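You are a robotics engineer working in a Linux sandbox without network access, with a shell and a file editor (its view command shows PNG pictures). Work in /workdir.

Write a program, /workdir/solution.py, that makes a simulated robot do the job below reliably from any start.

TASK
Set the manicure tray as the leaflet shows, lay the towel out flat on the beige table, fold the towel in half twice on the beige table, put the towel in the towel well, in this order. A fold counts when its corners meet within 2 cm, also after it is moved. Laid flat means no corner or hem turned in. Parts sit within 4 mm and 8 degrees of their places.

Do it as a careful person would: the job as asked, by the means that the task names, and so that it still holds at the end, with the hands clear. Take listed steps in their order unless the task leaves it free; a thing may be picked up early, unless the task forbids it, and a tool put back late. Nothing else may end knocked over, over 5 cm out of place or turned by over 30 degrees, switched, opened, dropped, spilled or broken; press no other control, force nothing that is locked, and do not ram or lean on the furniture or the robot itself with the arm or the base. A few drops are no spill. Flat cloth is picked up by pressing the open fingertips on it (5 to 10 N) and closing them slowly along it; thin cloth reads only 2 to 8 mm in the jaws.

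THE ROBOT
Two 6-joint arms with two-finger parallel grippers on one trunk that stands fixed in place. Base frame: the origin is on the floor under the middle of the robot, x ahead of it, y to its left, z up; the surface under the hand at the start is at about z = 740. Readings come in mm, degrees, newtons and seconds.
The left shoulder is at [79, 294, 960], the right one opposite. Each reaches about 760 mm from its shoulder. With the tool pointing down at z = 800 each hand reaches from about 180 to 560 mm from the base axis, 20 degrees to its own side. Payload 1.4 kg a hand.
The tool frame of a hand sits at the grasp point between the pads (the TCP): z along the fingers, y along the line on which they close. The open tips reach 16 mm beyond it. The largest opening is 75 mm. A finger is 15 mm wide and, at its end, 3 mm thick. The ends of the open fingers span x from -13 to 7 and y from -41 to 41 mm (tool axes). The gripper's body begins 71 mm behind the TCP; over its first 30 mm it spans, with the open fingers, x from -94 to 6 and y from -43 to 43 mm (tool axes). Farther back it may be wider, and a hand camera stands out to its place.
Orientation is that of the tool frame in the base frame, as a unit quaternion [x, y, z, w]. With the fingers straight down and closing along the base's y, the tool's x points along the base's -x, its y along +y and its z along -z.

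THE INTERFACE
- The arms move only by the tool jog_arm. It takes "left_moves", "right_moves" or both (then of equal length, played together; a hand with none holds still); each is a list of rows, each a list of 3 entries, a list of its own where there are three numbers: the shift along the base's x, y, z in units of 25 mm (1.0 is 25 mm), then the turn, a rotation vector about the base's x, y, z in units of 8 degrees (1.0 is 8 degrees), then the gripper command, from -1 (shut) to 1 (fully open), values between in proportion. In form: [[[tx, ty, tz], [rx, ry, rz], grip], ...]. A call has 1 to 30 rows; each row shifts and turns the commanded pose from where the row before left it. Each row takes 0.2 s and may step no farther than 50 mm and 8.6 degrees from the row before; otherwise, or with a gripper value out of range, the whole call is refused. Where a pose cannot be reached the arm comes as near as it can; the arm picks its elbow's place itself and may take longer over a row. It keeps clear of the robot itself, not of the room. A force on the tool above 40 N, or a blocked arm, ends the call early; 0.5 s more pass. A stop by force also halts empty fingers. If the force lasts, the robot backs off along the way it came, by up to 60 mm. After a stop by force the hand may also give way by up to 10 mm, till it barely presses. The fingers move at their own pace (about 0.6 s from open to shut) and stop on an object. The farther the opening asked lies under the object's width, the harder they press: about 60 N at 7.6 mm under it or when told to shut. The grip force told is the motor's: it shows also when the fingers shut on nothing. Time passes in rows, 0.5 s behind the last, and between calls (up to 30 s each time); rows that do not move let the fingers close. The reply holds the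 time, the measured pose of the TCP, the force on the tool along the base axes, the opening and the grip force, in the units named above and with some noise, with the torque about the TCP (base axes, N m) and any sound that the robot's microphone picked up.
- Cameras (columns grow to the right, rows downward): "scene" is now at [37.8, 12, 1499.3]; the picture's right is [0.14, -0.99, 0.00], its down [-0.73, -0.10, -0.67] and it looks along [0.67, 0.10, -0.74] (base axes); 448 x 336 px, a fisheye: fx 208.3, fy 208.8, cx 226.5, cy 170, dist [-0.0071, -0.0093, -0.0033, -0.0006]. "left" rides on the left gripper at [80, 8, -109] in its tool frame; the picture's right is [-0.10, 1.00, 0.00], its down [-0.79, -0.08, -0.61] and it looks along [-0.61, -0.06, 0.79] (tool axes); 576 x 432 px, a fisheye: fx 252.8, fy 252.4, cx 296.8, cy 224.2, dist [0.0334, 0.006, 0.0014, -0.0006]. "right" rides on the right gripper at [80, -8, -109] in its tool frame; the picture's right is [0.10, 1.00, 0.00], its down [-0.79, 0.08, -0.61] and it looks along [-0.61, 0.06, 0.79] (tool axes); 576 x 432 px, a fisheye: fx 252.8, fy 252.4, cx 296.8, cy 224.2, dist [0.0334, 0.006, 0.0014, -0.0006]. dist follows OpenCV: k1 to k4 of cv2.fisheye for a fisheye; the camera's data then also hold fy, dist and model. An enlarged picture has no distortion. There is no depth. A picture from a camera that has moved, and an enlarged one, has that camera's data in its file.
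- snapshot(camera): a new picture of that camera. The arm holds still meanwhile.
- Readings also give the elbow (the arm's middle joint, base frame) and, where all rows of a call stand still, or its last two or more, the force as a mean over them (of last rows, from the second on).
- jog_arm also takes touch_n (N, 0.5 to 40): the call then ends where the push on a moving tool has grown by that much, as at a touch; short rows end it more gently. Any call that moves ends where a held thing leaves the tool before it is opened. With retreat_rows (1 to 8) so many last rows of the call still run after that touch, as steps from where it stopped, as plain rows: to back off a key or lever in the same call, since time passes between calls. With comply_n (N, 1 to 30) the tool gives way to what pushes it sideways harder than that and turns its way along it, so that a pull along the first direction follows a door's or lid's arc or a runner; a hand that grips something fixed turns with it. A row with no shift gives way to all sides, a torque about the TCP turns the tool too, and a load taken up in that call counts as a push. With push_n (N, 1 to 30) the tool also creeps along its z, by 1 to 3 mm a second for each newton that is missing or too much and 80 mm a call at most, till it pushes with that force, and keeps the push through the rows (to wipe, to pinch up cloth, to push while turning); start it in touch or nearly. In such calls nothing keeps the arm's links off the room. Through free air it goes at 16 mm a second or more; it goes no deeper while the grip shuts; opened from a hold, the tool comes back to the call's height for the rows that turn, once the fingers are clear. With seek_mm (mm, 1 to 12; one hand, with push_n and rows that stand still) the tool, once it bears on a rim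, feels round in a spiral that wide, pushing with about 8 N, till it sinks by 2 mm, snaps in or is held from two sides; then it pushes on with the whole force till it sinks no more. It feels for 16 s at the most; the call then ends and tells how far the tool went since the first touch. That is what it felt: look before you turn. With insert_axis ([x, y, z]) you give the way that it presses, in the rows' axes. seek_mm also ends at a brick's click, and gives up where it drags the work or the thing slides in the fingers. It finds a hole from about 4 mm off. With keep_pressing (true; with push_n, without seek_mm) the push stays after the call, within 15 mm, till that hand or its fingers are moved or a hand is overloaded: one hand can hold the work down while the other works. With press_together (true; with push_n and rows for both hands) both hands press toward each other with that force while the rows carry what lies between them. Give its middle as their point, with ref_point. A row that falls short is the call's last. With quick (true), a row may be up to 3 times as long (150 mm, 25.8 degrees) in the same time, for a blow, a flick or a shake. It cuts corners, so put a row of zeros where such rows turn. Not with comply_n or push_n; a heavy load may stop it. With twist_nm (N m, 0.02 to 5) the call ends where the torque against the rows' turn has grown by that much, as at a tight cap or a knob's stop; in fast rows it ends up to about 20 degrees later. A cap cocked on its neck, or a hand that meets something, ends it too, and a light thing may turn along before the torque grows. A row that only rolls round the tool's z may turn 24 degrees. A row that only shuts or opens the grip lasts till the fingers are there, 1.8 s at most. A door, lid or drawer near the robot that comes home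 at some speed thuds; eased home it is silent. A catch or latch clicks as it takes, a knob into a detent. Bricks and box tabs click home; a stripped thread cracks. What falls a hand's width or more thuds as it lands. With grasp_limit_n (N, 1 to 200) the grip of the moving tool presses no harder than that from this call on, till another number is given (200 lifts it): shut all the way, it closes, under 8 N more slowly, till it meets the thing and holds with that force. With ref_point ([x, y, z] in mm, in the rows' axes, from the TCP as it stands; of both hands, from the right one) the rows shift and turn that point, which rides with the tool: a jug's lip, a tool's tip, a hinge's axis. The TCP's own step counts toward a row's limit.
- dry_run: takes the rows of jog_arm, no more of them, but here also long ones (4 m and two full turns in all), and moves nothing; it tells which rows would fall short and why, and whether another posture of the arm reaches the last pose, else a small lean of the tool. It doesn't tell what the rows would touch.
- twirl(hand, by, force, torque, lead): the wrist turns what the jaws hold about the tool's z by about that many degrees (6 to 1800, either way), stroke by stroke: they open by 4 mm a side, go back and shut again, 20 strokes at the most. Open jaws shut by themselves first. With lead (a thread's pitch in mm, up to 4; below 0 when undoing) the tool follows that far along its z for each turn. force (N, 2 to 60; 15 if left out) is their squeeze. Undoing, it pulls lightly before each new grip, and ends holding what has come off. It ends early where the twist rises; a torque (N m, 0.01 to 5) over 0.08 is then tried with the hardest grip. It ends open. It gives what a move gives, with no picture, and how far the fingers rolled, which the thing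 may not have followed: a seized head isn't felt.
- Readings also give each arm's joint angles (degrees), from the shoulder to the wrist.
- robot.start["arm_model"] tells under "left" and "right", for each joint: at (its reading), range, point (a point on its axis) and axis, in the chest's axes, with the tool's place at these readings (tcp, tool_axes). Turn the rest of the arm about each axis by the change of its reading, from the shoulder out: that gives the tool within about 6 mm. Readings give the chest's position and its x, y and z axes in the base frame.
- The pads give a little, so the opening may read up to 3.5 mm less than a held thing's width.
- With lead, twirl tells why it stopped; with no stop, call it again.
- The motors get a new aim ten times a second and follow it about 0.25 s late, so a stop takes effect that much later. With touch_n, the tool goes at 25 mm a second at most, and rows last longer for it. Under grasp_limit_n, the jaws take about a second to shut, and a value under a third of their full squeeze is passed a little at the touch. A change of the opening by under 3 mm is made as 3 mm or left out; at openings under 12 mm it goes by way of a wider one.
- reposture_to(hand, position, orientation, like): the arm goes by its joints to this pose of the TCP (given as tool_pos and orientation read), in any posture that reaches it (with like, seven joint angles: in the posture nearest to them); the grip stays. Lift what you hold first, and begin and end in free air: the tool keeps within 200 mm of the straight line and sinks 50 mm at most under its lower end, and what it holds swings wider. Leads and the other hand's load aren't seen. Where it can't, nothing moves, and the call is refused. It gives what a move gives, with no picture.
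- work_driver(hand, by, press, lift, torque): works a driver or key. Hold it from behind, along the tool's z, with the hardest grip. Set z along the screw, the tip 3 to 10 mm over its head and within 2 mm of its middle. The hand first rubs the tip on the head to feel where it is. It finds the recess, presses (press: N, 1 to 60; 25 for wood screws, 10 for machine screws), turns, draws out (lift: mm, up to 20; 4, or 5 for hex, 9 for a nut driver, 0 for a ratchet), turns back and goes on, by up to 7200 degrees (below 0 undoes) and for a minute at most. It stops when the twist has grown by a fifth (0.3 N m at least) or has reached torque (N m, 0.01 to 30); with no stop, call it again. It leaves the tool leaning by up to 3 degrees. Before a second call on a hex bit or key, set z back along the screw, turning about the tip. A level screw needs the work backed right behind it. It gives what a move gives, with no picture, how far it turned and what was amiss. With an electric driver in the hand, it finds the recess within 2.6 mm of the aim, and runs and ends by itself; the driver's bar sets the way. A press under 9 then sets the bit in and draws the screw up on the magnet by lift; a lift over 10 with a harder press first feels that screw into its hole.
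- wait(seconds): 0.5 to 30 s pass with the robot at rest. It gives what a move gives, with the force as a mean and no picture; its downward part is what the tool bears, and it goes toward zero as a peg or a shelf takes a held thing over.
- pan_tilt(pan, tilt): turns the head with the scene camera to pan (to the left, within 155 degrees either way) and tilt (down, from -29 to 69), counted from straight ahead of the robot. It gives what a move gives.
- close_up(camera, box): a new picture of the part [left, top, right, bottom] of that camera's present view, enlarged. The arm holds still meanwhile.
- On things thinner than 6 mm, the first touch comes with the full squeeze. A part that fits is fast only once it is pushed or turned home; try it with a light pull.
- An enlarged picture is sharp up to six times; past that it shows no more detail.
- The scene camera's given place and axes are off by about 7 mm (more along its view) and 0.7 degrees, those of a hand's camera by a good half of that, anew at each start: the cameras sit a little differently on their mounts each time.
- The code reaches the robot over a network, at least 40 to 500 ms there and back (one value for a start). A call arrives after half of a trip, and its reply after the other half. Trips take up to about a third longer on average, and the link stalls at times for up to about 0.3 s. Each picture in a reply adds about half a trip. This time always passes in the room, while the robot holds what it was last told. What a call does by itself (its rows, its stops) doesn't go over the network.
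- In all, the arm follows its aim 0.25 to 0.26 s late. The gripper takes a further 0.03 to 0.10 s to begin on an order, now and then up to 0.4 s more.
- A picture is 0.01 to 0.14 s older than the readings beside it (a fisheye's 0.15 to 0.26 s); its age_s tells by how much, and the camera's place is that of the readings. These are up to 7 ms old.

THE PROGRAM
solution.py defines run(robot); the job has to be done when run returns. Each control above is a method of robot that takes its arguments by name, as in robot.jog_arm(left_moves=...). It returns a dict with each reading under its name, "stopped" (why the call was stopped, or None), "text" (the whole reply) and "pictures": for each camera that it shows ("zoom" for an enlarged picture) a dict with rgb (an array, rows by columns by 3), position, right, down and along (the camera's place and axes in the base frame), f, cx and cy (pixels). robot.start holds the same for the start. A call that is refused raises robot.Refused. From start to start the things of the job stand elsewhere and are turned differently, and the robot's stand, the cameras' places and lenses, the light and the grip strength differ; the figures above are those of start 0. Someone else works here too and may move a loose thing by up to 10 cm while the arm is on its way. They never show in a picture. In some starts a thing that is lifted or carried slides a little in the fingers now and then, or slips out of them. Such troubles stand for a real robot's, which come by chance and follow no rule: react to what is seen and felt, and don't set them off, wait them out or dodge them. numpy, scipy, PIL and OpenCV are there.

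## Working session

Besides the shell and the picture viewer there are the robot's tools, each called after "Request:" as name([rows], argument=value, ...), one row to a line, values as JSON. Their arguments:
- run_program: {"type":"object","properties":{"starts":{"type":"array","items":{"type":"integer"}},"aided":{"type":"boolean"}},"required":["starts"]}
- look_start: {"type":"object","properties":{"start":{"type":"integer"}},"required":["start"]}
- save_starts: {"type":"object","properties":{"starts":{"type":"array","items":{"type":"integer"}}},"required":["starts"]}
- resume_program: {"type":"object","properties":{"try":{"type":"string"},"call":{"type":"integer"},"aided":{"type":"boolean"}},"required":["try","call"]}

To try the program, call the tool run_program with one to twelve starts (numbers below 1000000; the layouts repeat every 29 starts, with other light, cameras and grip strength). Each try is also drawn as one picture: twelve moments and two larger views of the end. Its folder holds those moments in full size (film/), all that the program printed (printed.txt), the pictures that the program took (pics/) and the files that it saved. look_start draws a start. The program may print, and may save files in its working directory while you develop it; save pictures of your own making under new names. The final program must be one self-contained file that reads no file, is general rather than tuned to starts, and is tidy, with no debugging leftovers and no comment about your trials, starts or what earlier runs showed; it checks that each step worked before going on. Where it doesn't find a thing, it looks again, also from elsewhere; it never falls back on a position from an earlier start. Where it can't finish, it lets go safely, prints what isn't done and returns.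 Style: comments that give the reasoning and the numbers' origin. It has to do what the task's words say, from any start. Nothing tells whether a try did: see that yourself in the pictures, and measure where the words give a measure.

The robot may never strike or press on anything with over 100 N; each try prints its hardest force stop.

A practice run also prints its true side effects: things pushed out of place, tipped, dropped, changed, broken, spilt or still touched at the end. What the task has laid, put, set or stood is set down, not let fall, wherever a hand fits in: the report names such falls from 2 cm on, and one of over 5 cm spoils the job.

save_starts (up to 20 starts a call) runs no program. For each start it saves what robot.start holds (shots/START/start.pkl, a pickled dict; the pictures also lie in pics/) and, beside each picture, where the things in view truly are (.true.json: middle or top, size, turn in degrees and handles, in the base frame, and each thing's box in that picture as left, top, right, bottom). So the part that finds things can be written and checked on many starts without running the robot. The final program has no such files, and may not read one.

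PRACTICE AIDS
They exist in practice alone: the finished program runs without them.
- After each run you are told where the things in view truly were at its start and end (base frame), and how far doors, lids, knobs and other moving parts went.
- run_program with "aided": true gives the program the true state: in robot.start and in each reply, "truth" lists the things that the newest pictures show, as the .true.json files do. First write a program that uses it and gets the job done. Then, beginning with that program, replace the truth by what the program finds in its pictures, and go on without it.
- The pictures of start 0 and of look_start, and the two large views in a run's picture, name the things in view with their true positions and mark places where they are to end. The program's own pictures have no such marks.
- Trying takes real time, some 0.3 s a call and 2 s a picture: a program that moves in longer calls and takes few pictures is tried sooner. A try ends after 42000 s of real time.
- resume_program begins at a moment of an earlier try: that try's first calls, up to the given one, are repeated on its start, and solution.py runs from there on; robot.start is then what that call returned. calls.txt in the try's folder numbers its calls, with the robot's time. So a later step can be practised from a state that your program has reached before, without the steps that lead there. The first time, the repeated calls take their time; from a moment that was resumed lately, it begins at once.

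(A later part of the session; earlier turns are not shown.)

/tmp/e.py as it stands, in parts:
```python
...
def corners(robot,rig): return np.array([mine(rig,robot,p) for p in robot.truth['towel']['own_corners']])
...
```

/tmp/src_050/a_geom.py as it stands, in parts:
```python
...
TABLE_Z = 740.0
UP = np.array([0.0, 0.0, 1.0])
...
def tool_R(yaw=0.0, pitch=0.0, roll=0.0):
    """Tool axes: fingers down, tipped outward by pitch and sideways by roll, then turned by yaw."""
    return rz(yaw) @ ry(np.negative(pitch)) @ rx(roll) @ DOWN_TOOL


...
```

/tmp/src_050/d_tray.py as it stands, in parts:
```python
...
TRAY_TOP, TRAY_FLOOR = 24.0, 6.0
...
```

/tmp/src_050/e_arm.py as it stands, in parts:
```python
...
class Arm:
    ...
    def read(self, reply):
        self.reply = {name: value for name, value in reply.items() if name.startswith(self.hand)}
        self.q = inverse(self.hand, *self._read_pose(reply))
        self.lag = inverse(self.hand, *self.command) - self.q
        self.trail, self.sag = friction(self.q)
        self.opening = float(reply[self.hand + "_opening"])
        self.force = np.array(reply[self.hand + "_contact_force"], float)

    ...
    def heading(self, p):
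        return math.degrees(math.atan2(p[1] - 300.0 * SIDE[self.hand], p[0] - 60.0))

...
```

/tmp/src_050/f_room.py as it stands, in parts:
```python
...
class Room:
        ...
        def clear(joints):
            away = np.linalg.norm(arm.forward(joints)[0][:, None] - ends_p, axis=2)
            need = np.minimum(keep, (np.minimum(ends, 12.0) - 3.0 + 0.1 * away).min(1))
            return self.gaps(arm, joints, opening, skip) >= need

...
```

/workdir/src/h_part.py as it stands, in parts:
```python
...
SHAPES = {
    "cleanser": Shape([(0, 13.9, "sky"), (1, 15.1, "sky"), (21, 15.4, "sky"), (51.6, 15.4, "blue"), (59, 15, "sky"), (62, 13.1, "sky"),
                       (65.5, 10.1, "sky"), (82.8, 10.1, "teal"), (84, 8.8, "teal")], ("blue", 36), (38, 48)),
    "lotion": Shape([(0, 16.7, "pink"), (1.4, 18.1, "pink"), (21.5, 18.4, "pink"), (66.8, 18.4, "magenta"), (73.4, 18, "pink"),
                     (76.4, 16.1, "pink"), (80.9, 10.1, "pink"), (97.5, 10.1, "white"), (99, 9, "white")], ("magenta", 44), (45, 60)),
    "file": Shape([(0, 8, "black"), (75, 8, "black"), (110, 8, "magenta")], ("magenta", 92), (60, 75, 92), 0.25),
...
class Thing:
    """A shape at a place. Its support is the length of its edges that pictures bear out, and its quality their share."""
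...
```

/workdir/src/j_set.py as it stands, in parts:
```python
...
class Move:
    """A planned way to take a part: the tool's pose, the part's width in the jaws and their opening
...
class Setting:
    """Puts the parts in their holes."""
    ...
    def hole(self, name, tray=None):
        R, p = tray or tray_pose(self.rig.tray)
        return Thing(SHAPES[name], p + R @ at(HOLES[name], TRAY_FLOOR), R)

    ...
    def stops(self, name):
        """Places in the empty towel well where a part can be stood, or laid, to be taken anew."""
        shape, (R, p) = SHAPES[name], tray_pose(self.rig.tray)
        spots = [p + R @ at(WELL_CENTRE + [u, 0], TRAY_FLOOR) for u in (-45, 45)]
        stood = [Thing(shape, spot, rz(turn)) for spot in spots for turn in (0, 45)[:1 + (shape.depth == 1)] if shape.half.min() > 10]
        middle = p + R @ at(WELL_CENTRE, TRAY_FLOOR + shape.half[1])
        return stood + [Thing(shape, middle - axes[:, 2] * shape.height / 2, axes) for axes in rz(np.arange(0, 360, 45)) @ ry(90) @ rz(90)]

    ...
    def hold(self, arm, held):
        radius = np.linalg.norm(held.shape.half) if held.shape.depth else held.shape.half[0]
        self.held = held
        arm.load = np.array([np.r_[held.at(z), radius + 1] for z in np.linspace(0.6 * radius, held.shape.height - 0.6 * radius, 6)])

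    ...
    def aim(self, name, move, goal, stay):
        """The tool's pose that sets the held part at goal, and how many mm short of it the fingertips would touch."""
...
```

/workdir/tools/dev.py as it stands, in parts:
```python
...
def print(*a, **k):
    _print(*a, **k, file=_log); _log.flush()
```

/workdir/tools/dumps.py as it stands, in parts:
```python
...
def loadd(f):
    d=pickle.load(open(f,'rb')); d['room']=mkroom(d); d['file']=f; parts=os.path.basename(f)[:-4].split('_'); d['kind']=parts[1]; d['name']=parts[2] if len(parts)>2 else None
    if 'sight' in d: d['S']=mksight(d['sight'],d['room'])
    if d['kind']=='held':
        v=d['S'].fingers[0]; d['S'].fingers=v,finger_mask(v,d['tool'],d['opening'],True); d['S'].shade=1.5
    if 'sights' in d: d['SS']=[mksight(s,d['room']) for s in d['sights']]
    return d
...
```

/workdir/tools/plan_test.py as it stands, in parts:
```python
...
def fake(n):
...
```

```bash
cd /workdir && cat src/f_room.py; cat /tmp/pq.py; cat /tmp/hw.py
```

```text
def hand_shape():
    """Spheres (x, y, z, radius; tool axes) over the shut gripper, and how each moves as it opens.

    A finger is a wedge: its back edge slants to x = -94 and it thickens from 3 to 33 mm."""
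    spheres = []
    for z, back in ((16, -9), (8, -14), (-1, -21), (-10, -30), (-19, -40), (-28, -52), (-37, -70), (-46, -94), (-57, -94)):
        for x in np.linspace(back, 6, int((6 - back) / 13) + 2):
            spheres += [(x, side * y, z, 0, side) for y in (0, 3 + 0.4 * (16 - z)) for side in (-0.5, 0.5)]
    spheres = [(x, 2 * y, z, r, side) for x, y, z, r, side in spheres]
    spheres += [(x, y, -73, 14, 0) for x in (-82, -56, -30, -6) for y in (-33, -11, 11, 33)]       # rail
    spheres += [(-44, 0, z, 31, 0) for z in (-100, -130, -160)] + [(-82, 0, -100, 18, 0)]          # motors
    spheres += [(x, 0, -124, 12, 0) for x in (10, 35, 60)] + [(88, y, -120, 17, 0) for y in (-8, 8)]  # camera
    return np.array(spheres, float)


HAND_SHAPE = hand_shape()
LOW_THINGS = ("board", "file holder", "pusher holder", "tray")


def arm_shapes(arm, joints, opening):
    """Spheres over the hand, what it carries and the links, for each set of joint angles.

    The centres come twice: where they truly are, and where the robot reads them to be."""
    own = np.vstack([HAND_SHAPE[:, :3] + HAND_SHAPE[:, 4:] * [0, opening, 0], arm.load[:, :3]])
    both = np.array([joints, np.subtract(joints, arm.fix[:6])])
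    p, R, (shoulder, elbow, joint, wrist, outward) = forward(arm.hand, both, links=True)
    links = [wrist + 35 * outward, wrist + 62 * outward, joint, joint + 45 * outward, (shoulder + 2 * elbow) / 3]
    links += [elbow + t * (joint - elbow) for t in (0.0, 0.2, 0.4, 0.6, 0.8)]
    centres = np.concatenate([own @ np.swapaxes(R, -1, -2) + p[..., None, :], np.stack(links, -2)], -2)
    centres[0] = centres[0] @ arm.foot[0].T + arm.foot[1]
    return centres, np.r_[HAND_SHAPE[:, 3], arm.load[:, 3], 36, 36, 44, 36, 44, 52, 48, 44, 42, 42]


def gaps_to(solids, centres, radii):
    gaps, middles = np.full(len(centres), 999.0), centres[:, :len(HAND_SHAPE)].mean(1)
    for solid in solids:
        # The whole hand lies within 170 mm of its middle; farther things can only meet the links.
        near = solid.distance(middles) < 230
        gaps = np.minimum(gaps, (solid.distance(centres[:, -10:]) - radii[-10:]).min(1))
        if near.any():
            gaps[near] = np.minimum(gaps[near], (solid.distance(centres[near]) - radii).min(1))
    return gaps


def gaps_between(shapes, other):
    """Gaps from many postures of one arm to one of the other, less 10 mm for their sway.

    The robot's self-check keeps a hand some 20 to 30 mm farther off the other arm's links."""
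    def coarse(centres, radii):
        # Every fifth of the fingers' points will do for this.
        some = (radii > 0) | (np.arange(len(radii)) % 5 == 0)
        return centres[..., some, :], (radii + np.r_[np.zeros(len(radii) - 10), [16] * 5, [26] * 5])[some]

    (own, radii), (far, far_radii) = coarse(*shapes), coarse(*other)
    apart = [(spatial.distance.cdist(a.reshape(-1, 3), b) - far_radii).min(1) for a, b in zip(own, far)]
    return (np.min(apart, 0).reshape(-1, len(radii)) - radii).min(1) - 10


def nearness(gaps):
    """Cost of coming near things; under 6 mm it outweighs all else."""
    return 0.04 * np.clip(25 - gaps, 0, None) ** 2 + 1000 * (gaps < 6)


def strain(arm, joints):
    """Cost of coming near the joints' limits."""
    return 0.15 * np.clip(10 - arm.margin(np.asarray(joints)), 0, None) ** 2


class Solid:
    """A box, or a cylinder about its own z, that the arms keep clear of."""

    def __init__(self, centre, R, half, cylinder=False):
        self.centre, self.R, self.half, self.cylinder = np.array(centre, float), R, np.array(half, float), cylinder

    def distance(self, points):
        d = np.abs((points - self.centre) @ self.R)
        if self.cylinder:
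            d = np.stack([np.hypot(d[..., 0], d[..., 1]) - self.half[0], d[..., 2] - self.half[2]], -1)
        else:
            d = d - self.half
        return np.linalg.norm(np.maximum(d, 0), axis=-1) + np.minimum(d.max(-1), 0)


def upright_box(low, high):
    return Solid((np.array(low) + high) / 2, np.eye(3), (np.array(high) - low) / 2)


class Room:
    """What stands around the arms, and ways between it."""

    def __init__(self, arms):
        self.arms = arms
        self.solids = {}
        self.caution = 0.0
        # The robot's own beam, mast and arm feet, as far as its self-check keeps an arm off them.
        self.body = [upright_box([-100, -440, 745], [163, 440, 856]), Solid([10, 0, 1200], np.eye(3), [63, 63, 400], True)]
        self.body += [Solid([60, 300 * side, 920], np.eye(3), [60, 60, 75], True) for side in SIDE.values()]

    @contextlib.contextmanager
    def careful(self, mm):
        """Meanwhile every gap counts as so much less; for ways that the self-check has refused."""
        self.caution = mm
        try:
            yield
        finally:
            self.caution = 0.0

    def floor(self, points, margin):
        """Height of the table, or of the low things on it, under these points; edges count margin mm wider."""
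        height = np.full(points.shape[:-1], TABLE_Z)
        for name in LOW_THINGS:
            if name in self.solids:
                solid = self.solids[name]
                own = (points[..., :2] - solid.centre[:2]) @ solid.R[:2, :2]
                height[(np.abs(own) < solid.half[:2] + margin).all(-1)] = solid.centre[2] + solid.half[2]
                if name == "tray":
                    height[(np.abs(own - WELL_CENTRE) < WELL_HALF - margin).all(-1)] = TABLE_Z + TRAY_FLOOR
        return height

    def other_arm(self, arm):
        centres, radii = arm_shapes(arm.other, [arm.other.joints()], arm.other.opening)
        return centres[:, 0], radii

    def gaps(self, arm, joints, opening, skip=()):
        """For each set of joint angles the least distance to anything, the other arm included."""
        gaps, shapes = self.gaps_to_things(arm, joints, opening, skip)
        return np.minimum(gaps, gaps_between(shapes, self.other_arm(arm)) - self.caution)

    def gaps_to_things(self, arm, joints, opening, skip=()):
        (centres, read), radii = shapes = arm_shapes(arm, joints, opening)
        # The fingertips have to work near the table, so there the gap counts from their
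        # own level: it is only asked that the rest of the hand stays higher up.
        slack = np.zeros(len(radii))
        slack[:len(HAND_SHAPE)] = np.clip(HAND_SHAPE[:, 2] + 40, 0, 56) * 0.5
        slack[len(HAND_SHAPE):len(HAND_SHAPE) + len(arm.load)] = 30
        # The self-check goes by the joints' readings, not by their true angles.
        return np.min([(centres[..., 2] - radii + slack).min(1) - TABLE_Z,
                       gaps_to([solid for name, solid in self.solids.items() if name not in skip], centres, radii) - self.caution / 3,
                       gaps_to(self.body, centres, radii) + 12, gaps_to(self.body, read, radii) - 4 - self.caution], 0), shapes

    def route(self, arm, goal, opening, start=None, skip=(), keep=25.0):
        """Corners in joint space of a short way to goal that keeps so many mm off things.

        The shortest way through a set of likely and random postures is tried leg by leg."""
        start = arm.joints() if start is None else start
        ends = self.gaps(arm, [start, goal], opening, skip)
        ends_p = arm.forward([start, goal])[0]

        def clear(joints):
            away = np.linalg.norm(arm.forward(joints)[0][:, None] - ends_p, axis=2)
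            need = np.minimum(keep, (np.minimum(ends, 12.0) - 3.0 + 0.1 * away).min(1))
            return self.gaps(arm, joints, opening, skip) >= need

        def raised(q, mm):
            p, R = arm.forward(q)
            for lean in (0, 15, 30):
                heading = rz(arm.heading(p))
                up = arm.inverse(p + mm * UP, heading @ ry(-lean) @ heading.T @ R)
                if arm.margin(up) > 2:
                    return up
            return q

        if clear(arm.curve([goal], 25.0, start)).all():
            return [goal]
        rng = np.random.default_rng(0)
        vias = [raised(q, mm) for q in (start, (start + goal) / 2, goal) for mm in (40, 90, 160)]
        vias += [np.array([q[0], -10, -5, -20, 0, q[5]]) for q in (start, goal)]
        vias += [start + (goal - start) * rng.uniform() + rng.normal(0, 0.3 + k / 70, 6) * [20, 20, 20, 25, 20, 40]
                 - [0, 12, 0, 0, 0, 0] for k in range(90)]
        vias += [arm.inverse(p + rng.normal(0, 50, 3) + 50 * UP, R) for p, R in map(arm.forward, (start, goal)) for _ in range(25)]
        vias = np.array(vias)[arm.margin(np.array(vias)) > 2]
        nodes = np.vstack([start, goal, vias[clear(vias)]])
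        cost = spatial.distance.squareform(spatial.distance.pdist(nodes * [1, 1, 1, 0.6, 0.6, 0.3]) + 8.0)
        tried = set()
        for _ in range(60):
            before = csgraph.dijkstra(cost, indices=1, return_predecessors=True)[1]
            if before[0] < 0:
                break
            way = [0]
            while way[-1] != 1:
                way.append(before[way[-1]])
            for a, b in zip(way[:-1], way[1:]):
                if (a, b) not in tried and not clear(arm.curve([nodes[b]], 25.0, nodes[a])).all():
                    cost[a, b] = cost[b, a] = 0.0
                    break
                tried.add((a, b))
            else:
                return list(nodes[way[1:]])
        if keep < 25:
            raise NoWay("no clear way for the %s arm" % arm.hand)
        first, last = (self.way_out(arm, q, opening, skip) for q in (start, goal))
        return first[1:] + self.route(arm, last[-1], opening, first[-1], skip, 12.0) + last[-2::-1]

    def way_out(self, arm, q, opening, skip):
        """Small steps out of a tight place, each to where the arm is freest."""
        rng, way, gap = np.random.default_rng(0), [q], self.gaps(arm, [q], opening, skip)[0]
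        for _ in range(14):
            tries = np.array([t for t in way[-1] + rng.normal(0, 1, (60, 6)) * [1.2, 1.5, 2, 3, 3, 4] if arm.margin(t) > 0] or way[-1:])
            gaps = self.gaps(arm, tries, opening, skip)
            if gap > 50 or gaps.max() <= gap:
                break
            way, gap = way + [tries[gaps.argmax()]], gaps.max()
        return way

    def travel(self, arm, goal, opening=None, step=35.0, skip=(), then=()):
        """Goes to goal on a way that the self-check passes, as it must the joint angles that then follow."""
        for caution in (0.0, 12.0, 30.0):
            with self.careful(caution):
                corners = self.route(arm, goal, max(arm.opening, opening or 0.0), skip=skip)
            if allowed({arm: arm.curve(corners, step) + list(then)}):
                return arm.swing(corners, opening, step)
        raise NoWay("the %s arm would meet the robot itself" % arm.hand)
__name__='x'; exec(open('/workdir/tools/plan_test.py').read()); exec(open('/workdir/tools/dumps.py').read().split('\n',1)[1])
for n in map(int,sys.argv[1:]):
    m,rig=fake(n); S=Setting(rig); F=S.finder; d=loadd(sorted(glob.glob('runs/%s_start%d/r*survey.pkl'%(os.environ.get('B','046'),n)))[0]); rig.room.solids.clear(); rig.room.solids.update(d['room'].solids); rig.tray=d['tray']
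    for name in ORDER: F.note(name,F.search(name,d['SS'],d['low'],d['high']))
    out=[]; t0=time.process_time(); todo=list(ORDER)
    while todo:
        for name in todo:
            mv=S.choose(name,3.0); mv=mv if mv.arm else S.choose(name,0.7)
            if mv.arm: break
        else: out.append('NONE %s'%todo); break
        z=mv.part.R.T@mv.pose[1]; stop=np.linalg.norm(mv.goal.p-S.hole(name).p)>1
        out.append('%s %s%3.0f/%-3.0f%s'%(name[:3],'L' if mv.arm.hand=='left' else '',mv.cost,math.degrees(math.atan2(-z[2,0],-z[2,2])),('STOP%d'%mv.goal.tilt) if stop else ''))
        F.note(name,mv.goal)
        if not stop: todo.remove(name)
    print('%2d'%n,*out,'cpu %.0f'%(time.process_time()-t0),flush=True)
exec(open('/workdir/tools/dumps.py').read())
cv2.setNumThreads(1); np.set_printoptions(precision=1,suppress=True)
def one(f):
    d=loadd(f); S=d['S']; W=Sight(S.fingers[0],S.table,d['room'],S.doubt,S.fingers,1.5); p,R=d['tool']; part=thing(d,'guess'); pad=p+R@PAD
    if d['name']=='block' and not os.environ.get('NEW'):
        ax=R.T@part.R; part=Thing(block_shape((d['opening'])/25),part.p,part.R@rz(90*(abs(ax[1,0])>.7)))
    elif d['name']=='block': part.shape=block_shape((d['opening'])/25)
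    prior = spread(np.c_[np.cross(R[:, 1], part.R[:, 2]), R[:, 1], part.R[:, 2]], (1.5, 1, 4), (1, 3, 1)); t0=time.time()
    other = max((Thing(part.shape, pad + swing @ (part.at(slide) - pad), swing @ part.R).fitted([W], prior / 4, (5, 3, 2))
                     for swing in R @ ry(np.arange(-40, 41, 10)) @ R.T for slide in range(-32, 17, 8)), key=lambda thing: thing.quality*thing.support)
    found=part.fitted([S],prior,(3,2,1.5,1.5)); o2=other.fitted([S],prior/4,(3,2,1.5,1.5))
    win=o2 if o2.quality>max(1.1*found.quality+.03,.25) and o2.support>1.15*found.support else found; old=thing(d,"found"); jump=pose_gap((old.p,old.R),(part.p,part.R))[0]>8
    s='%s kept q %.2f/%.0f t%.0f | other %.2f/%.0f t%.0f d %s | true %d %s %s'%(short(f),found.quality,found.support,found.tilt,o2.quality,o2.support,o2.tilt,(o2.p-found.p)@part.R,d['truth'][NAMES[d['name']]]['tilt'],'OTHER' if win is o2 else '','jumped' if jump else '')
    return s,tile(d,[(found,(255,255,0)),(o2,(0,255,0))],300,''),win is o2 or found.quality<.25 or jump
fs=sorted(glob.glob('runs/%s_start*/r*_held_*.pkl'%os.environ.get('B','047')))
fs=[f for f in fs if 'jar' not in f or int(f.split('/r')[-1][:3])%6==0 or fs[fs.index(f)-1][-7:]!='jar.pkl']
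with multiprocessing.Pool(2) as P: R=P.map(one,fs)
print(len(R))
for r in R:
    if r[2]: print(r[0])
save('m',montage([r[1] for r in R if r[2]][:20],5))
```

```bash
cd /workdir && cat tools/dumps.py; cat tools/plan_test.py | head -30; cat > /tmp/r6.py <<'E'
__name__='x'; exec(open('/workdir/tools/plan_test.py').read()); exec(open('/workdir/tools/dumps.py').read().split('\n',1)[1])
np.set_printoptions(precision=1,suppress=True)
m,rig=fake(6); S=Setting(rig); F=S.finder; arm=rig.arms['right']
for f in ('r024_held_cup','r025_held_cup','r037_held_cup','r038_held_cup'):
    d=loadd('runs/052_start6/%s.pkl'%f); rig.room.solids.clear(); rig.room.solids.update(d['room'].solids); rig.tray=d['tray']
    h=Thing(SHAPES['cup'],d['found'][0],d['found'][1]); S.hold(arm,h); print(f,h.p,h.R[:,2],h.middle)
    mv=Move(0,arm,None,None,49,67,48); stops=S.stops('cup'); shape=h.shape
    goals=[S.hole('cup')]+stops
    for axes in tool_R(arm.heading(stops[-1].middle), np.array([15, 40])) @ h.R:
        part = Thing(shape, stops[-1].middle - axes[:, 2] * shape.height / 2, axes)
        goals.append(Thing(shape, part.p + (TABLE_Z + TRAY_FLOOR - part.corners()[:, 2].min()) * UP, axes))
    out=[]
    for g in goals:
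        try: out.append('%.0f'%S.aim('cup',mv,g,.05)[2])
        except Trouble as e: out.append('-')
    print(out)
E
python /tmp/r6.py
```

```text
exec(open('/workdir/tools/common.py').read())
def mksight(d,room):
    f=d['fingers']; return Sight(asview(d['view']),d['table'],room,d['doubt'],f and (asview(f[0]),f[1].astype(np.float32)))
def mkroom(d):
    room=Room({})
    for k,v in d['solids'].items():
        s=object.__new__(Solid); s.__dict__.update(v); room.solids[k]=s
    return room
def loadd(f):
    d=pickle.load(open(f,'rb')); d['room']=mkroom(d); d['file']=f; parts=os.path.basename(f)[:-4].split('_'); d['kind']=parts[1]; d['name']=parts[2] if len(parts)>2 else None
    if 'sight' in d: d['S']=mksight(d['sight'],d['room'])
    if d['kind']=='held':
        v=d['S'].fingers[0]; d['S'].fingers=v,finger_mask(v,d['tool'],d['opening'],True); d['S'].shade=1.5
    if 'sights' in d: d['SS']=[mksight(s,d['room']) for s in d['sights']]
    return d
def thing(d,key):
    if not d[key]: return None
    p,R,q=d[key]
    if d['kind']=='held': P,T=d['tool']; p,R=P+T@p,T@R
    return Thing(SHAPES[d['name']],p,R,q)
def minep(d,p):
    t=d['truth']['manicure tray']; return rz(d['tray'][2]-t['yaw'])@(np.array(p,float)-[t['centre'][0],t['centre'][1],0])+[d['tray'][0],d['tray'][1],0]
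def label(im,s): cv2.putText(im,s,(3,14),0,.45,(0,0,0),3); cv2.putText(im,s,(3,14),0,.45,(255,255,255),1); return im
def short(f): return f.split('start')[1].replace('/r',' ')[:-4]
def tile(d,things,size=380,text=''):
    v=d['S'].view; im=v.rgb.copy()
    for t,c in things:
        if t: overlay(im,v,t,c)
    return label(cv2.resize(im,(size,size),interpolation=cv2.INTER_AREA),short(d['file'])+' '+text)
if sys.argv[0].endswith("dumps.py"):
    ims=[]
    for f in sys.argv[2:]:
        d=loadd(f); t=thing(d,'found'); ims.append(tile(d,[(t or thing(d,'guess'),(0,255,0))],int(os.environ.get('SZ',380)),'q%.2f'%t.quality if t else ''))
    save('m',montage(ims,int(sys.argv[1])))
# planning only, on an ideal robot, for every layout: heap hem -> turn_over -> lay_toward
import time,io,contextlib
src=open('/workdir/tools/mock.py').read(); exec(src[:src.index('os.makedirs')]); exec(open('/workdir/tools/devcloth.py').read())
class M2(Mock):
    def dry_run(s,**k): return dict(text='ok')
def fake(n):
    m=M2(n); m.truth=truth(n); rig=Rig(m); t=m.truth; tb=t['beige table']; rig.front=tb['top'][0]-412; rig.side=tb['top'][1]+915
    for a in rig.arms.values(): a.set_fix(np.zeros(29))
    rig.room.solids["wall"] = upright_box([-600, rig.side + 12, 0], [1500, rig.side + 500, 2500]); rig.room.solids["sill"] = upright_box([-600, rig.side - 38, 985], [rig.front + 200, rig.side + 500, 1035])
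    tr=t['manicure tray']; rig.set_tray(np.r_[tr['centre'][:2],tr['yaw']])
    true_solids(rig,m)
    for k in [k for k in rig.room.solids if ' ' in k and not k.startswith('set') and k!='manicure board']: del rig.room.solids[k]
    for h,a in rig.arms.items(): m.pose[h]=a.command=forward(h,rig.rest_joints(h)); a.read(m.rep())
    rig.overview(); return m,rig
def poly(P):
    P=np.array(P,float); pts=np.vstack([a+(b-a)*np.arange(0,1,1/np.linalg.norm(b-a))[:,None] for a,b in zip(P,np.roll(P,-1,0))]); return Outline(pts)
if __name__=='__main__':
  o0,c0=pickle.load(open('/workdir/runs/026_start19/t01.pkl','rb'))[2:]
  for n in map(int,sys.argv[1:]):
    m,rig=fake(n); T=Towel(rig); c=np.array(m.truth['towel']['own_corners'])[:,:2]
    R=rz(direction(c[0]-c[2])-direction(c0[0,:2]-c0[2,:2]))[:2,:2]; o=Outline((o0-c0[2,:2])@R.T+c[2]); t0=time.process_time(); msg=[]
    hems=hems_of(o); h=hems[0]; S=T.site
    for name,f in (('heap',lambda: T.turn_over(h) if T.room_for_right(h) else (msg.append('SHIFT'),T.shift(o,h))),('toward',lambda:T.lay_toward(hems_of(poly([S.at(0,0),S.at(332,0),S.at(332,260),S.at(0,260)]))[0] if 0 else min(hems_of(poly([S.at(0,0),S.at(332,0),S.at(332,260),S.at(0,260)]))[:2],key=lambda h:h.holds[0][0][0])))):
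        try: f(); rig.rest_both()
        except Trouble as e:
            msg.append((name,str(e),[a.pose()[0].round().tolist() for a in rig.arms.values()])); m,rig=fake(n); T=Towel(rig)
    print(n,S.origin,'%.0f'%direction(S.ahead),'reach %.0f'%S.reach(738),'hem cost %.0f span %.0f'%(h.cost,h.span),[round(x.cost) for x in hems[1:3]],'cpu %.0f t %.0f'%(time.process_time()-t0,m.t),msg,flush=True)
r024_held_cup [-28.6   1.3  25.4] [ 0.8 -0.  -0.6] [-12.    1.   12.5]
['-', '-', '-', '-', '-', '-', '0', '-', '0', '0', '0', '0', '0']
r025_held_cup [-29.3   1.2  26.3] [ 0.8 -0.  -0.6] [-12.7   0.8  13.4]
['-', '-', '-', '-', '-', '-', '0', '-', '0', '0', '0', '0', '0']
r037_held_cup [-21.4   2.4  43.7] [ 0.4 -0.  -0.9] [-13.1   1.7  24.4]
['0', '0', '0', '-', '-', '-', '-', '-', '-', '-', '-', '0', '0']
r038_held_cup [-21.4   2.4  43.8] [ 0.4 -0.  -0.9] [-13.2   1.7  24.5]
['0', '0', '0', '-', '-', '-', '-', '-', '-', '-', '-', '0', '0']
```

```bash
cd /workdir && cat src/e_arm.py | sed -n 1,290p
```

```text
class Trouble(Exception):
    """A step did not work; the caller looks again and retries, or gives up."""


class NoWay(Trouble):
    """A move was not begun, because no clear way for it was found."""


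def between(a, b, t):
    """The pose a fraction t of the way from pose a to pose b."""
    return a[0] + (b[0] - a[0]) * t, rot(rotvec(b[1] @ a[1].T) * t) @ a[1]


def pose_gap(a, b):
    cos = (np.sum(a[1] * b[1]) - 1) / 2
    return np.linalg.norm(b[0] - a[0]), math.degrees(math.acos(max(-1.0, min(1.0, cos))))


def line(poses, step, turn=6.0):
    """Poses along straight lines through the given ones, one for each row of 0.2 s."""
    out = []
    for a, b in zip(poses[:-1], poses[1:]):
        mm, deg = pose_gap(a, b)
        n = int(max(mm / step, deg / turn)) + 1
        out += [between(a, b, (i + 1) / n) for i in range(n)]
    return out


def grip_for(opening):
    return float(np.clip(opening / 37.5 - 1, -1, 1))


def friction(q):
    """Degrees by which each joint trails its command either way, and by which it sags; read off the arm.

    At the shoulder and at the wrist's pitch both grow with the lever (in m) of the weight beyond."""
    r = np.radians(q)
    hand = -0.125 * math.sin(r[1] + r[2] + r[3])
    whole = 0.264 * math.sin(r[1]) + 0.252 * math.cos(r[1] + r[2] - 0.24) + hand
    return (np.array([0.35, max(0.1 + 3.35 * whole, 0.6), 1.05, 0.78 + 3.3 * abs(hand), 0.85, 0.85]),
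            np.array([0.0, -0.55 * whole, 0.0, -0.1, 0.0, 0.0]))


STIFFNESS = np.array([80.0, 80.0, 80.0, 10.0, 10.0, 10.0])      # each joint gives way like a spring, N m per radian
EMPTY = 1.5                                     # jaws that read less than this hold nothing
TIP = 16.0                                      # the fingertips' reach beyond the TCP
# Corrections of an arm, all found anew from pictures of the tray: six joint zeros, their
# play and their sag (degrees), the shift (mm) and lean (degrees) of the arm's foot, and the
# shift and turn of the camera on its mount. Their usual values, and their spread:
CORRECTION_START = np.r_[np.zeros(6), -0.16, -0.08, -0.03, -0.02, -0.12, -0.08,
                         -0.1, 0.25, 0.35, -0.85, -0.5, 0.0, 0.0, 0.0, 0.0, 0.0, -1.0, np.zeros(6)]
CORRECTION_SPREAD = np.r_[[3.0] * 6, [0.06] * 6, [0.3] * 6, [5.0] * 3, [0.4] * 2, [3.5] * 3, [0.35] * 3]


def corrected_joints(q, lean, fix):
    """True joint angles from those read: each joint sags in step with the weight's lever on it."""
    r = np.radians(q)
    pitch = r[1] + r[2] + r[3]
    lever = np.array([r[0], math.sin(r[1]), math.cos(r[1] + r[2]), math.sin(pitch), math.sin(r[4]) * math.cos(pitch),
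                      math.sin(pitch) * math.sin(r[5]) + math.cos(pitch) * math.cos(r[5]) * math.sin(r[4])])
    return q + fix[:6] + fix[6:12] * lean + fix[12:18] * lever


def footing(hand, fix):
    """Turn and shift that take the arm's own frame to the frame of the table."""
    foot, R = np.array([60.0, 300.0 * SIDE[hand], 900.0]), rx(fix[21]) @ ry(fix[22])
    return R, foot + fix[18:21] - R @ foot


def drive(plans, **options):
    """Plays commanded joint angles and grips, {arm: (commands, grips)}, for one arm or both."""
    arms = list(plans)
    todo = [{arm: (forward(arm.hand, plans[arm][0][k]), float(plans[arm][1][k])) for arm in arms}
            for k in range(len(plans[arms[0]][0]))]
    while todo:
        steps, last = [], {arm: (arm.command, arm.grip) for arm in arms}
        for step in todo:
            # A row may be 50 mm and 8.6 degrees long at the most.
            n = int(max(max(mm / 48.0, deg / 8.3) for mm, deg in (pose_gap(last[arm][0], step[arm][0]) for arm in arms))) + 1
            steps += [{arm: (between(last[arm][0], step[arm][0], (i + 1) / n), step[arm][1]) for arm in arms} for i in range(n)]
            last = step
        count = math.ceil(len(steps) / math.ceil(len(steps) / 30))
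        moves = {arm.hand + "_moves": jog_rows(arm.command, [step[arm] for step in steps[:count]]) for arm in arms}
        reply = arms[0].robot.jog_arm(**moves, **options)
        for arm in arms:
            arm.command, arm.grip = steps[count - 1][arm]
            arm.read(reply)
        why = reply.get("stopped") or next((text for name, text in reply.items() if "out of reach" in name), None)
        if why:
            for arm in (arms[0], arms[0].other):
                arm.resume(reply)
            # Cloth that settles in the jaws ends a call just as a thing that falls out does.
            if "left the tool" not in why or min(arm.opening for arm in arms) < EMPTY:
                raise Trouble("the arm stopped: %s" % why)
            count = int(re.search(r"row (\d+)", why).group(1))
        todo = steps[count:]


def allowed(ways):
    """Whether the robot's self-check passes these runs of true joint angles, {arm: joints}."""
    moves = {}
    for arm, joints in ways.items():
        picks = np.linspace(0, len(joints) - 1, min(len(joints), 30)).round().astype(int)
        moves[arm.hand + "_moves"] = jog_rows(arm.command, [(forward(arm.hand, arm.to_reading(joints[k])), arm.grip) for k in picks])
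    try:
        return "would meet" not in arm.robot.dry_run(**moves)["text"]
    except arm.robot.Refused:
        return True


def jog_rows(pose, steps):
    rows = []
    for (p, R), grip in steps:
        rows.append([((p - pose[0]) / 25).tolist(), (np.degrees(rotvec(R @ pose[1].T)) / 8).tolist(), grip])
        pose = p, R
    return rows


class Arm:
    """Moves one arm through true poses, making up for its reading errors and its friction."""

    def __init__(self, robot, hand):
        self.robot, self.hand, self.other = robot, hand, None
        self.set_fix(CORRECTION_START.copy())
        self.grip = 1.0
        self.load = np.zeros((0, 4))            # spheres (tool axes, radius) over what it carries
        self.command = self._read_pose(robot.start)
        self.lead = np.zeros(6)                 # how far the command leads each joint, as a share of its friction
        self.read(robot.start)
        view = View(robot.start["pictures"][hand])
        p, R = self.command
        self.mount = R.T @ (view.p - p), R.T @ view.R

    def set_fix(self, fix):
        self.fix, self.foot = fix, footing(self.hand, fix)

    def _read_pose(self, reply):
        return (np.array(reply[self.hand + "_tool_pos"], float),
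                Rotation.from_quat(reply[self.hand + "_orientation"]).as_matrix())

    def read(self, reply):
        self.reply = {name: value for name, value in reply.items() if name.startswith(self.hand)}
        self.q = inverse(self.hand, *self._read_pose(reply))
        self.lag = inverse(self.hand, *self.command) - self.q
        self.trail, self.sag = friction(self.q)
        self.opening = float(reply[self.hand + "_opening"])
        self.force = np.array(reply[self.hand + "_contact_force"], float)

    def resume(self, reply):
        """A stop of either arm leaves both commands unknown; gives the present pose as a new one."""
        self.command, self.lead = self._read_pose(reply), np.zeros(6)
        try:
            reply = self.robot.reposture_to(hand=self.hand, position=self.command[0].tolist(),
                                            orientation=list(reply[self.hand + "_orientation"]),
                                            like=list(reply[self.hand + "_joint angles"]))
        except self.robot.Refused:
            pass
        self.read(reply)

    @property
    def lean(self):
        """Which way each joint's play is taken up, from -1 to 1."""
        return np.clip((self.lag - self.sag) / (0.5 * self.trail), -1, 1)

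    def joints(self):
        return corrected_joints(self.q, self.lean, self.fix)

    def forward(self, q):
        p, axes = forward(self.hand, np.asarray(q))
        return p @ self.foot[0].T + self.foot[1], self.foot[0] @ axes

    def inverse(self, p, axes):
        return inverse(self.hand, (p - self.foot[1]) @ self.foot[0], self.foot[0].T @ axes)

    def pose(self):
        return self.forward(self.joints())

    def heading(self, p):
        return math.degrees(math.atan2(p[1] - 300.0 * SIDE[self.hand], p[0] - 60.0))

    def camera_in_tool(self, fix=None):
        fix = self.fix if fix is None else fix
        return self.mount[0] + fix[23:26], rot(np.radians(fix[26:29])) @ self.mount[1]

    def to_reading(self, q_true, lean=0.0):
        return q_true - (corrected_joints(q_true, lean, self.fix) - q_true)

    def margin(self, q):
        """Degrees left to the nearest joint limit at true joint angles, less for poses out of reach."""
        return joint_margin(q - self.fix[:6])

    def commands(self, joints, start=None):
        """Commands that lead each joint through true angles by most of its friction lag."""
        out, last = [], self.joints() if start is None else start
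        for q in joints:
            moving = np.abs(q - last) > 0.04
            self.lead, last = np.where(moving, 0.85 * np.sign(q - last), self.lead), np.where(moving, q, last)
            trail, sag = friction(q)
            out.append(np.clip(self.to_reading(q, self.lead) + sag + self.lead * trail, JOINT_LOW + [1, 1, 20, 1, 1, 1], JOINT_HIGH - 1))
        return out

    def play(self, joints, opening=None, still=1, **options):
        commands = self.commands(joints)
        commands += commands[-1:] * still
        drive({self: (commands, [self.grip if opening is None else grip_for(opening)] * len(commands))}, **options)

    def solve(self, poses):
        joints = self.inverse(*map(np.array, zip(*poses)))
        if self.margin(joints).min() < -2:
            raise NoWay("a pose on the way is out of reach")
        return list(joints)

    def through(self, poses, step=25.0, turn=6.0, opening=None, still=1, **options):
        """Straight lines from where the tool is through true poses; step is mm a row."""
        self.play(self.solve(line([self.pose()] + list(poses), step, turn)), opening, still, **options)

    def curve(self, corners, step=35.0, start=None):
        """Joint angles on straight lines in joint space, easing in and out."""
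        joints, last = [], self.joints() if start is None else start
        for q in corners:
            mm, deg = pose_gap(forward(self.hand, last), forward(self.hand, q))
            n = int(1.3 * max(mm / step, deg / 7.0, np.abs(q - last).max() / 8.0)) + 1
            joints += [last + (q - last) * (k - 0.08 * math.sin(2 * math.pi * k)) for k in np.arange(1, n + 1) / n]
            last = q
        return joints

    def swing(self, corners, opening=None, step=35.0):
        self.play(self.curve(corners, step), opening)

    def settle(self, p, R, mm=0.8, tries=5):
        """Brings the tool at rest to a true pose in free air, joint by joint."""
        want = self.solve([(p, R)])[0]
        for _ in range(tries):
            far, deg = pose_gap(self.pose(), (p, R))
            if far < mm and deg < 0.6 * mm:
                break
            miss = want - self.joints()
            # A joint that is already pulled the right way needs only the missing
            # angle; one that has to turn back must cross its dead band first.
            pull = (self.lag - self.sag) / self.trail
            there = np.abs(miss) < np.array([0.05, 0.05, 0.06, 0.12, 0.15, 0.25])
            self.lead = np.where(there, 0.7 * pull, np.where(pull * np.sign(miss) > 0.5, pull, 0.7 * np.sign(miss)))
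            drive({self: ([self.q + np.where(there, 0.0, miss) + self.sag + self.lead * self.trail] * 2, [self.grip] * 2)})
        return pose_gap(self.pose(), (p, R))[0]

    def pressing(self, force):
        """How far each joint's command must run ahead to push with this force at the fingertips."""
        q = self.joints()
        p, R = self.forward(q + np.vstack([np.zeros(6), 0.01 * np.eye(6)]))
        tips = p + R[..., 2] * TIP
        torque = (tips[1:] - tips[0]) @ np.asarray(force, float) / math.radians(0.01) / 1000
        return np.degrees(torque / STIFFNESS)

    def jaws(self, opening, rows=2, **options):
        """Sets the opening in mm while the arm holds still."""
        self.grip = grip_for(opening)
        still = [[[0, 0, 0], [0, 0, 0], self.grip]] * rows
        self.read(self.robot.jog_arm(**{self.hand + "_moves": still}, **options))
        return self.opening

    def _placed(self, pic):
        view = View(pic)
        p, R = self.pose()
        mount_p, mount_R = self.camera_in_tool()
        view.p, view.R = p + R @ mount_p, R @ mount_R
        return view

    def look(self):
        """A picture from the hand's camera, with the camera's corrected place."""
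        return self._placed(self.robot.snapshot(camera=self.hand)["pictures"][self.hand])

    def look_closely(self, view, points, border=12):
        """An enlarged picture of the part of a view that holds these points."""
        box = box_around(view, points, border, 96)
        return self._placed(self.robot.close_up(camera=self.hand, box=box)["pictures"]["zoom"])


def box_around(view, points, border, least):
    """A square box inside the picture; least is the side at which enlarging stays sharp."""
    px = view.project(points)
    low, high = px.min(0), px.max(0)
    size = np.array(view.rgb.shape[1::-1], float)
    half = min(max((high - low).max() / 2 + border, least / 2), size.min() / 2 - 1)
    middle = np.clip((low + high) / 2, half, size - half - 1)
    return [int(round(v)) for v in np.r_[middle - half, middle + half]]
```

```bash
cd /workdir && cat src/g_rig.py
```

```text
def tray_pose(place):
    """Axes and origin of the tray from its x, y and turn."""
    return rz(place[2]), np.array([place[0], place[1], TABLE_Z])


def fit_tray(view, place, filled=(), search=0.0, near=False):
    R, p = tray_pose(place)
    fit = TrayFit(view, view.R.T @ R, view.R.T @ (p - view.p), filled)
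    return (fit.search(search) if search else fit).refine(doubt=2.0 if near else 30.0)


def tray_place(fit):
    """The x, y and turn of the tray that a fit stands for."""
    R, p = fit.view.R @ fit.R, fit.view.p + fit.view.R @ fit.t
    return np.array([p[0], p[1], math.degrees(math.atan2(R[1, 0], R[0, 0]))])


def commonest(pixels):
    """Log colour of the commonest hue among these pixels: that of the bare table."""
    colours = log_colour(pixels)
    chroma = colours[:, :2] - colours[:, 1:]
    near = spatial.distance.cdist(chroma[::10], chroma) < 0.05
    return np.median(colours[near[near.sum(1).argmax()]], 0)


class Plan:
    """A picture redrawn from straight above, true for things at height z."""

    def __init__(self, view, low, high, z, mm=1.0):
        self.low, self.mm = np.array(low, float), mm
        x, y = np.meshgrid(np.arange(low[0], high[0], mm), np.arange(low[1], high[1], mm))
        self.xy = np.dstack([x, y])
        px = view.project(np.dstack([x, y, np.full_like(x, z)]))
        self.seen = view.inside(px)
        self.rgb = cv2.remap(view.rgb, px.astype(np.float32), None, cv2.INTER_LINEAR)

    def to_mm(self, px):
        return self.low + np.asarray(px, float) * self.mm

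    def to_px(self, xy):
        return (np.asarray(xy, float)[..., :2] - self.low) / self.mm


class Rig:
    """Both arms and the head camera, brought to one frame by pictures of the tray."""

    def __init__(self, robot):
        self.robot = robot
        self.arms = {hand: Arm(robot, hand) for hand in SIDE}
        self.arms["left"].other, self.arms["right"].other = self.arms["right"], self.arms["left"]
        self.head_fix = np.zeros(3), np.eye(3)
        self.tray = None
        self.wide = None
        self.room = Room(self.arms)
        self.front = self.side = None

    def rest_joints(self, hand):
        """Raised and drawn back, where the arm hides nothing from the head camera."""
        return np.array([0.0, -45.0, 5.0, -35.0, 0.0, 0.0])

    def _head_view(self, pic):
        view = View(pic)
        view.p, view.R = view.p + view.R @ self.head_fix[0], view.R @ self.head_fix[1]
        return view

    def overview(self):
        self.wide = self._head_view(self.robot.snapshot(camera="scene")["pictures"]["scene"])
        return self.wide

    def close_view(self, points, border=4):
        box = box_around(self.wide, points, border, 74)
        return self._head_view(self.robot.close_up(camera="scene", box=box)["pictures"]["zoom"])

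    def table_colour(self):
        plan = Plan(self.wide, (270, -600), (600, 400), TABLE_Z, 6.0)
        return commonest(plan.rgb[plan.seen])

    def tray_corners(self, place=None):
        R, p = tray_pose(self.tray if place is None else place)
        return np.array([[a * TRAY_HALF[0], b * TRAY_HALF[1], TRAY_TOP]
                         for a, b in ((-1, -1), (1, -1), (1, 1), (-1, 1))]) @ R.T + p

    def find_tray(self, filled=()):
        """Finds the tray anywhere on the table from the head; returns its fit."""
        self.overview()
        plan = Plan(self.wide, (150, -500), (800, 450), TABLE_Z + TRAY_TOP, 4.0)
        c = log_colour(plan.rgb) - self.table_colour()
        # Wood is 0.33 warmer than the table; everything else here is cooler or far redder.
        wood = (np.abs(warmth(c) - 0.42) < 0.25) & (np.abs(c[..., 0] - c[..., 1] - 0.15) < 0.2)
        wood = wood.astype(np.float32)
        grid = np.dstack(np.meshgrid(np.arange(-55, 56), np.arange(-55, 56))) * plan.mm
        best = -1e9
        for turn in range(0, 180, 3):
            beyond = (np.abs(grid @ rz(turn)[:2, :2]) - TRAY_HALF).max(2)
            score = cv2.filter2D(wood, -1, (beyond < 0) - 1.0 * ((beyond > 4) & (beyond < 24)))
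            if score.max() > best:
                best = score.max()
                place = np.r_[plan.to_mm(np.unravel_index(score.argmax(), score.shape)[::-1]), turn]
        view = self.close_view(self.tray_corners(place))
        fits = [fit_tray(view, place + [0, 0, flip + d], filled).refine((14, 9, 6, 4, 3, 2, 2))
                for flip in (0, 180) for d in (-3, 0, 3)]
        fit = max(fits, key=lambda f: f.count)
        if fit.share < 0.55 or fit.count < 180:
            raise Trouble("the tray is not in view")
        return fit

    def find_table(self):
        """Finds the table's front and left edges, and with them the wall and the window sill.

        The wall stands 15 mm behind the left edge; the sill juts out by 50 mm."""
        view = self.close_view(np.array([[150.0, 100.0, TABLE_Z], [150.0, 620.0, TABLE_Z], [750.0, 620.0, TABLE_Z]]))
        plan = Plan(view, (120, 120), (700, 660), TABLE_Z, 2.0)
        c = cv2.GaussianBlur(log_colour(plan.rgb), (0, 0), 0.8)
        x, y = plan.xy[0, :, 0], plan.xy[:, 0, 1]
        # The grey wall is about 0.25 cooler than the table.
        cooler = np.median(warmth(c[:-8, x > 300]) - warmth(c[8:, x > 300]), 1) * (y[4:-4] > 340)
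        if cooler.max() < 0.08:
            raise Trouble("the table's edge is not in view")
        self.side = float(y[4:-4][cooler > 0.9 * cooler.max()].mean()) - 4
        # In front, the table's rim is the last step from dark to light; beyond it only shadows vary.
        light = c[y < self.side - 20].mean(2)
        lighter = np.percentile(light[:, 6:] - light[:, :-6], 35, axis=0) * (x[3:-3] < 340)
        peaks = (lighter == ndimage.maximum_filter1d(lighter, 7)) & (lighter > min(0.15, 0.9 * lighter.max()))
        self.front = float(x[3:-3][peaks].max())
        self.room.solids["wall"] = upright_box([-600, self.side + 12, 0], [1500, self.side + 500, 2500])
        self.room.solids["sill"] = upright_box([-600, self.side - 38, 985], [self.front + 200, self.side + 500, 1035])

    def set_tray(self, place):
        self.tray = place
        R, p = tray_pose(place)
        self.room.solids["tray"] = Solid(p, R, np.r_[TRAY_HALF, TRAY_TOP])

    def survey_poses(self, hand):
        """Varied poses, well above everything, from which the hand camera sees the tray."""
        rng, side, found = np.random.default_rng(0), SIDE[hand], []
        for _ in range(900):
            p = np.array([rng.uniform(230, 480), self.tray[1] + side * rng.uniform(-40, 260), rng.uniform(915, 960)])
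            heading = math.degrees(math.atan2(p[1] - 300 * side, p[0] - 60))
            R = tool_R(heading, rng.uniform(-15, 30), rng.uniform(-20, 20)) @ rz(rng.uniform(-90, 90))
            mount_p, mount_R = self.arms[hand].mount
            eye = p + R @ mount_p
            seen = (self.tray_corners() - eye) @ R @ mount_R
            # In the camera's axes the gripper hides what lies below the picture's middle.
            across, down = np.degrees(np.arctan2(seen[:, :2], seen[:, 2:])).T
            if (joint_margin(inverse(hand, p, R)) > 6 and eye[2] > 960 and max(eye[1], p[1], (p - R @ TCP_FROM_WRIST)[1]) < 300 and np.abs(across).max() < 62
                    and down.min() > -52 and down.mean() < -8):
                found.append(inverse(hand, p, R))
        found = [q for q, gap in zip(found, self.room.gaps(self.arms[hand], found, 75.0) if found else ()) if gap > 35]
        if len(found) < 12:
            raise Trouble("the tray cannot be seen from the %s hand" % hand)
        found, chosen = np.array(found), [0]
        scaled = found / found.std(0)
        while len(chosen) < 12:
            chosen.append(int(np.linalg.norm(scaled[:, None] - scaled[chosen], axis=2).min(1).argmax()))
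        tour, left = [self.arms[hand].joints()], [found[i] for i in chosen]
        while left:
            tour.append(left.pop(int(np.argmin([np.linalg.norm(q - tour[-1]) for q in left]))))
        return tour[1:]

    def _solve(self, samples):
        """Least squares for the tray's place and both arms' corrections."""
        hands, n = list(SIDE), len(CORRECTION_START)

        def misfit(x):
            tray_R, tray_p = tray_pose(x[:3])
            out = [(x[:3] - self.tray) / [15.0, 15.0, 1.5]]
            fixes = {hand: x[3 + i * n:3 + (i + 1) * n] for i, hand in enumerate(hands)}
            feet = {hand: footing(hand, fixes[hand]) for hand in hands}
            out += [(fix - CORRECTION_START) / CORRECTION_SPREAD for fix in fixes.values()]
            for hand, q, lean, fit_R, fit_t in samples:
                p, R = forward(hand, corrected_joints(q, lean, fixes[hand]))
                foot_R, foot_t = feet[hand]
                p, R = foot_R @ p + foot_t, foot_R @ R
                mount_p, mount_R = self.arms[hand].camera_in_tool(fixes[hand])
                seen_R = tray_R @ fit_R.T @ mount_R.T
                seen_p = tray_p - tray_R @ fit_R.T @ fit_t - seen_R @ mount_p
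                # One picture tells the tool's pose to about 0.6 mm and 0.12 degrees.
                turn = seen_R @ R.T
                out += [(p - seen_p) / 0.6, np.degrees((turn - turn.T)[[2, 0, 1], [1, 2, 0]] / 2) / 0.12]
            return np.concatenate(out)

        start = np.concatenate([self.tray] + [self.arms[hand].fix for hand in hands])
        result = optimize.least_squares(misfit, start, loss="soft_l1", f_scale=2.0, max_nfev=25, x_scale="jac")
        self.tray = result.x[:3]
        for i, hand in enumerate(hands):
            self.arms[hand].set_fix(result.x[3 + i * n:3 + (i + 1) * n])
        return 0.6 * np.linalg.norm(result.fun[3 + 2 * n:].reshape(-1, 6)[:, :3], axis=1)

    def _fix_head(self, fit):
        """Shifts and turns the head camera on its mount so that it sees the tray where it is."""
        view = fit.view
        R, p = tray_pose(self.tray)
        given_R, given_t = view.R.T @ R, view.R.T @ (p - view.p)
        turn = rotvec(fit.R @ given_R.T)
        seen = np.r_[fit.t - rot(turn) @ given_t, turn]
        # The mount is off by about 7 mm and 0.7 degrees; edges err together, hence the 0.1.
        prior = np.diag([1 / 7.0 ** 2] * 3 + [1 / 0.012 ** 2] * 3)
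        d = np.linalg.solve(0.1 * fit.info + prior, 0.1 * fit.info @ seen)
        shift, turn = -rot(d[3:]).T @ d[:3], rot(d[3:]).T
        self.head_fix = self.head_fix[0] + self.head_fix[1] @ shift, self.head_fix[1] @ turn

    def go_rest(self, hand):
        arm = self.arms[hand]
        if np.abs(arm.joints() - self.rest_joints(hand)).max() > 5:
            self.room.travel(arm, self.rest_joints(hand), step=45.0)
            # The robot's record of the command creeps away from this one by some 0.03 mm a call.
            arm.resume(arm.reply)

    def rest_both(self):
        """The right arm goes first, as it may pen the left one in at the wall; else the other way round."""
        try:
            self.go_rest("right")
        except Trouble:
            self.go_rest("left")
            self.go_rest("right")
        self.go_rest("left")

    def calibrate(self):
        self.robot.pan_tilt(pan=0, tilt=60)
        self.rest_both()
        for _ in range(3):
            before = self.tray = tray_place(self.find_tray())
            samples = []
            for hand, arm in self.arms.items():
                for q in self.survey_poses(hand):
                    try:
                        self.room.travel(arm, q)
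                    except Trouble:
                        continue
                    arm.jaws(75, rows=2)
                    fit = fit_tray(arm.look(), before, search=7.0)
                    if fit.share > 0.65 and fit.count > 170:
                        samples.append((hand, arm.q, arm.lean, fit.R, fit.t))
                self.go_rest(hand)
            fit = self.find_tray()
            moved = np.abs(wrap(tray_place(fit) - before)) > [3.0, 3.0, 0.7]
            enough = all(sum(s[0] == hand for s in samples) >= 6 for hand in SIDE)
            if enough and not moved.any():
                misses = self._solve(samples)
                self.samples = samples
                self._fix_head(fit)
                print("DBG calib", len(samples), np.round(misses, 1), self.tray, before)
                self.overview()
                self.set_tray(self.tray)
                self.find_table()
                return
        raise Trouble("the cameras could not be set against the tray")
```

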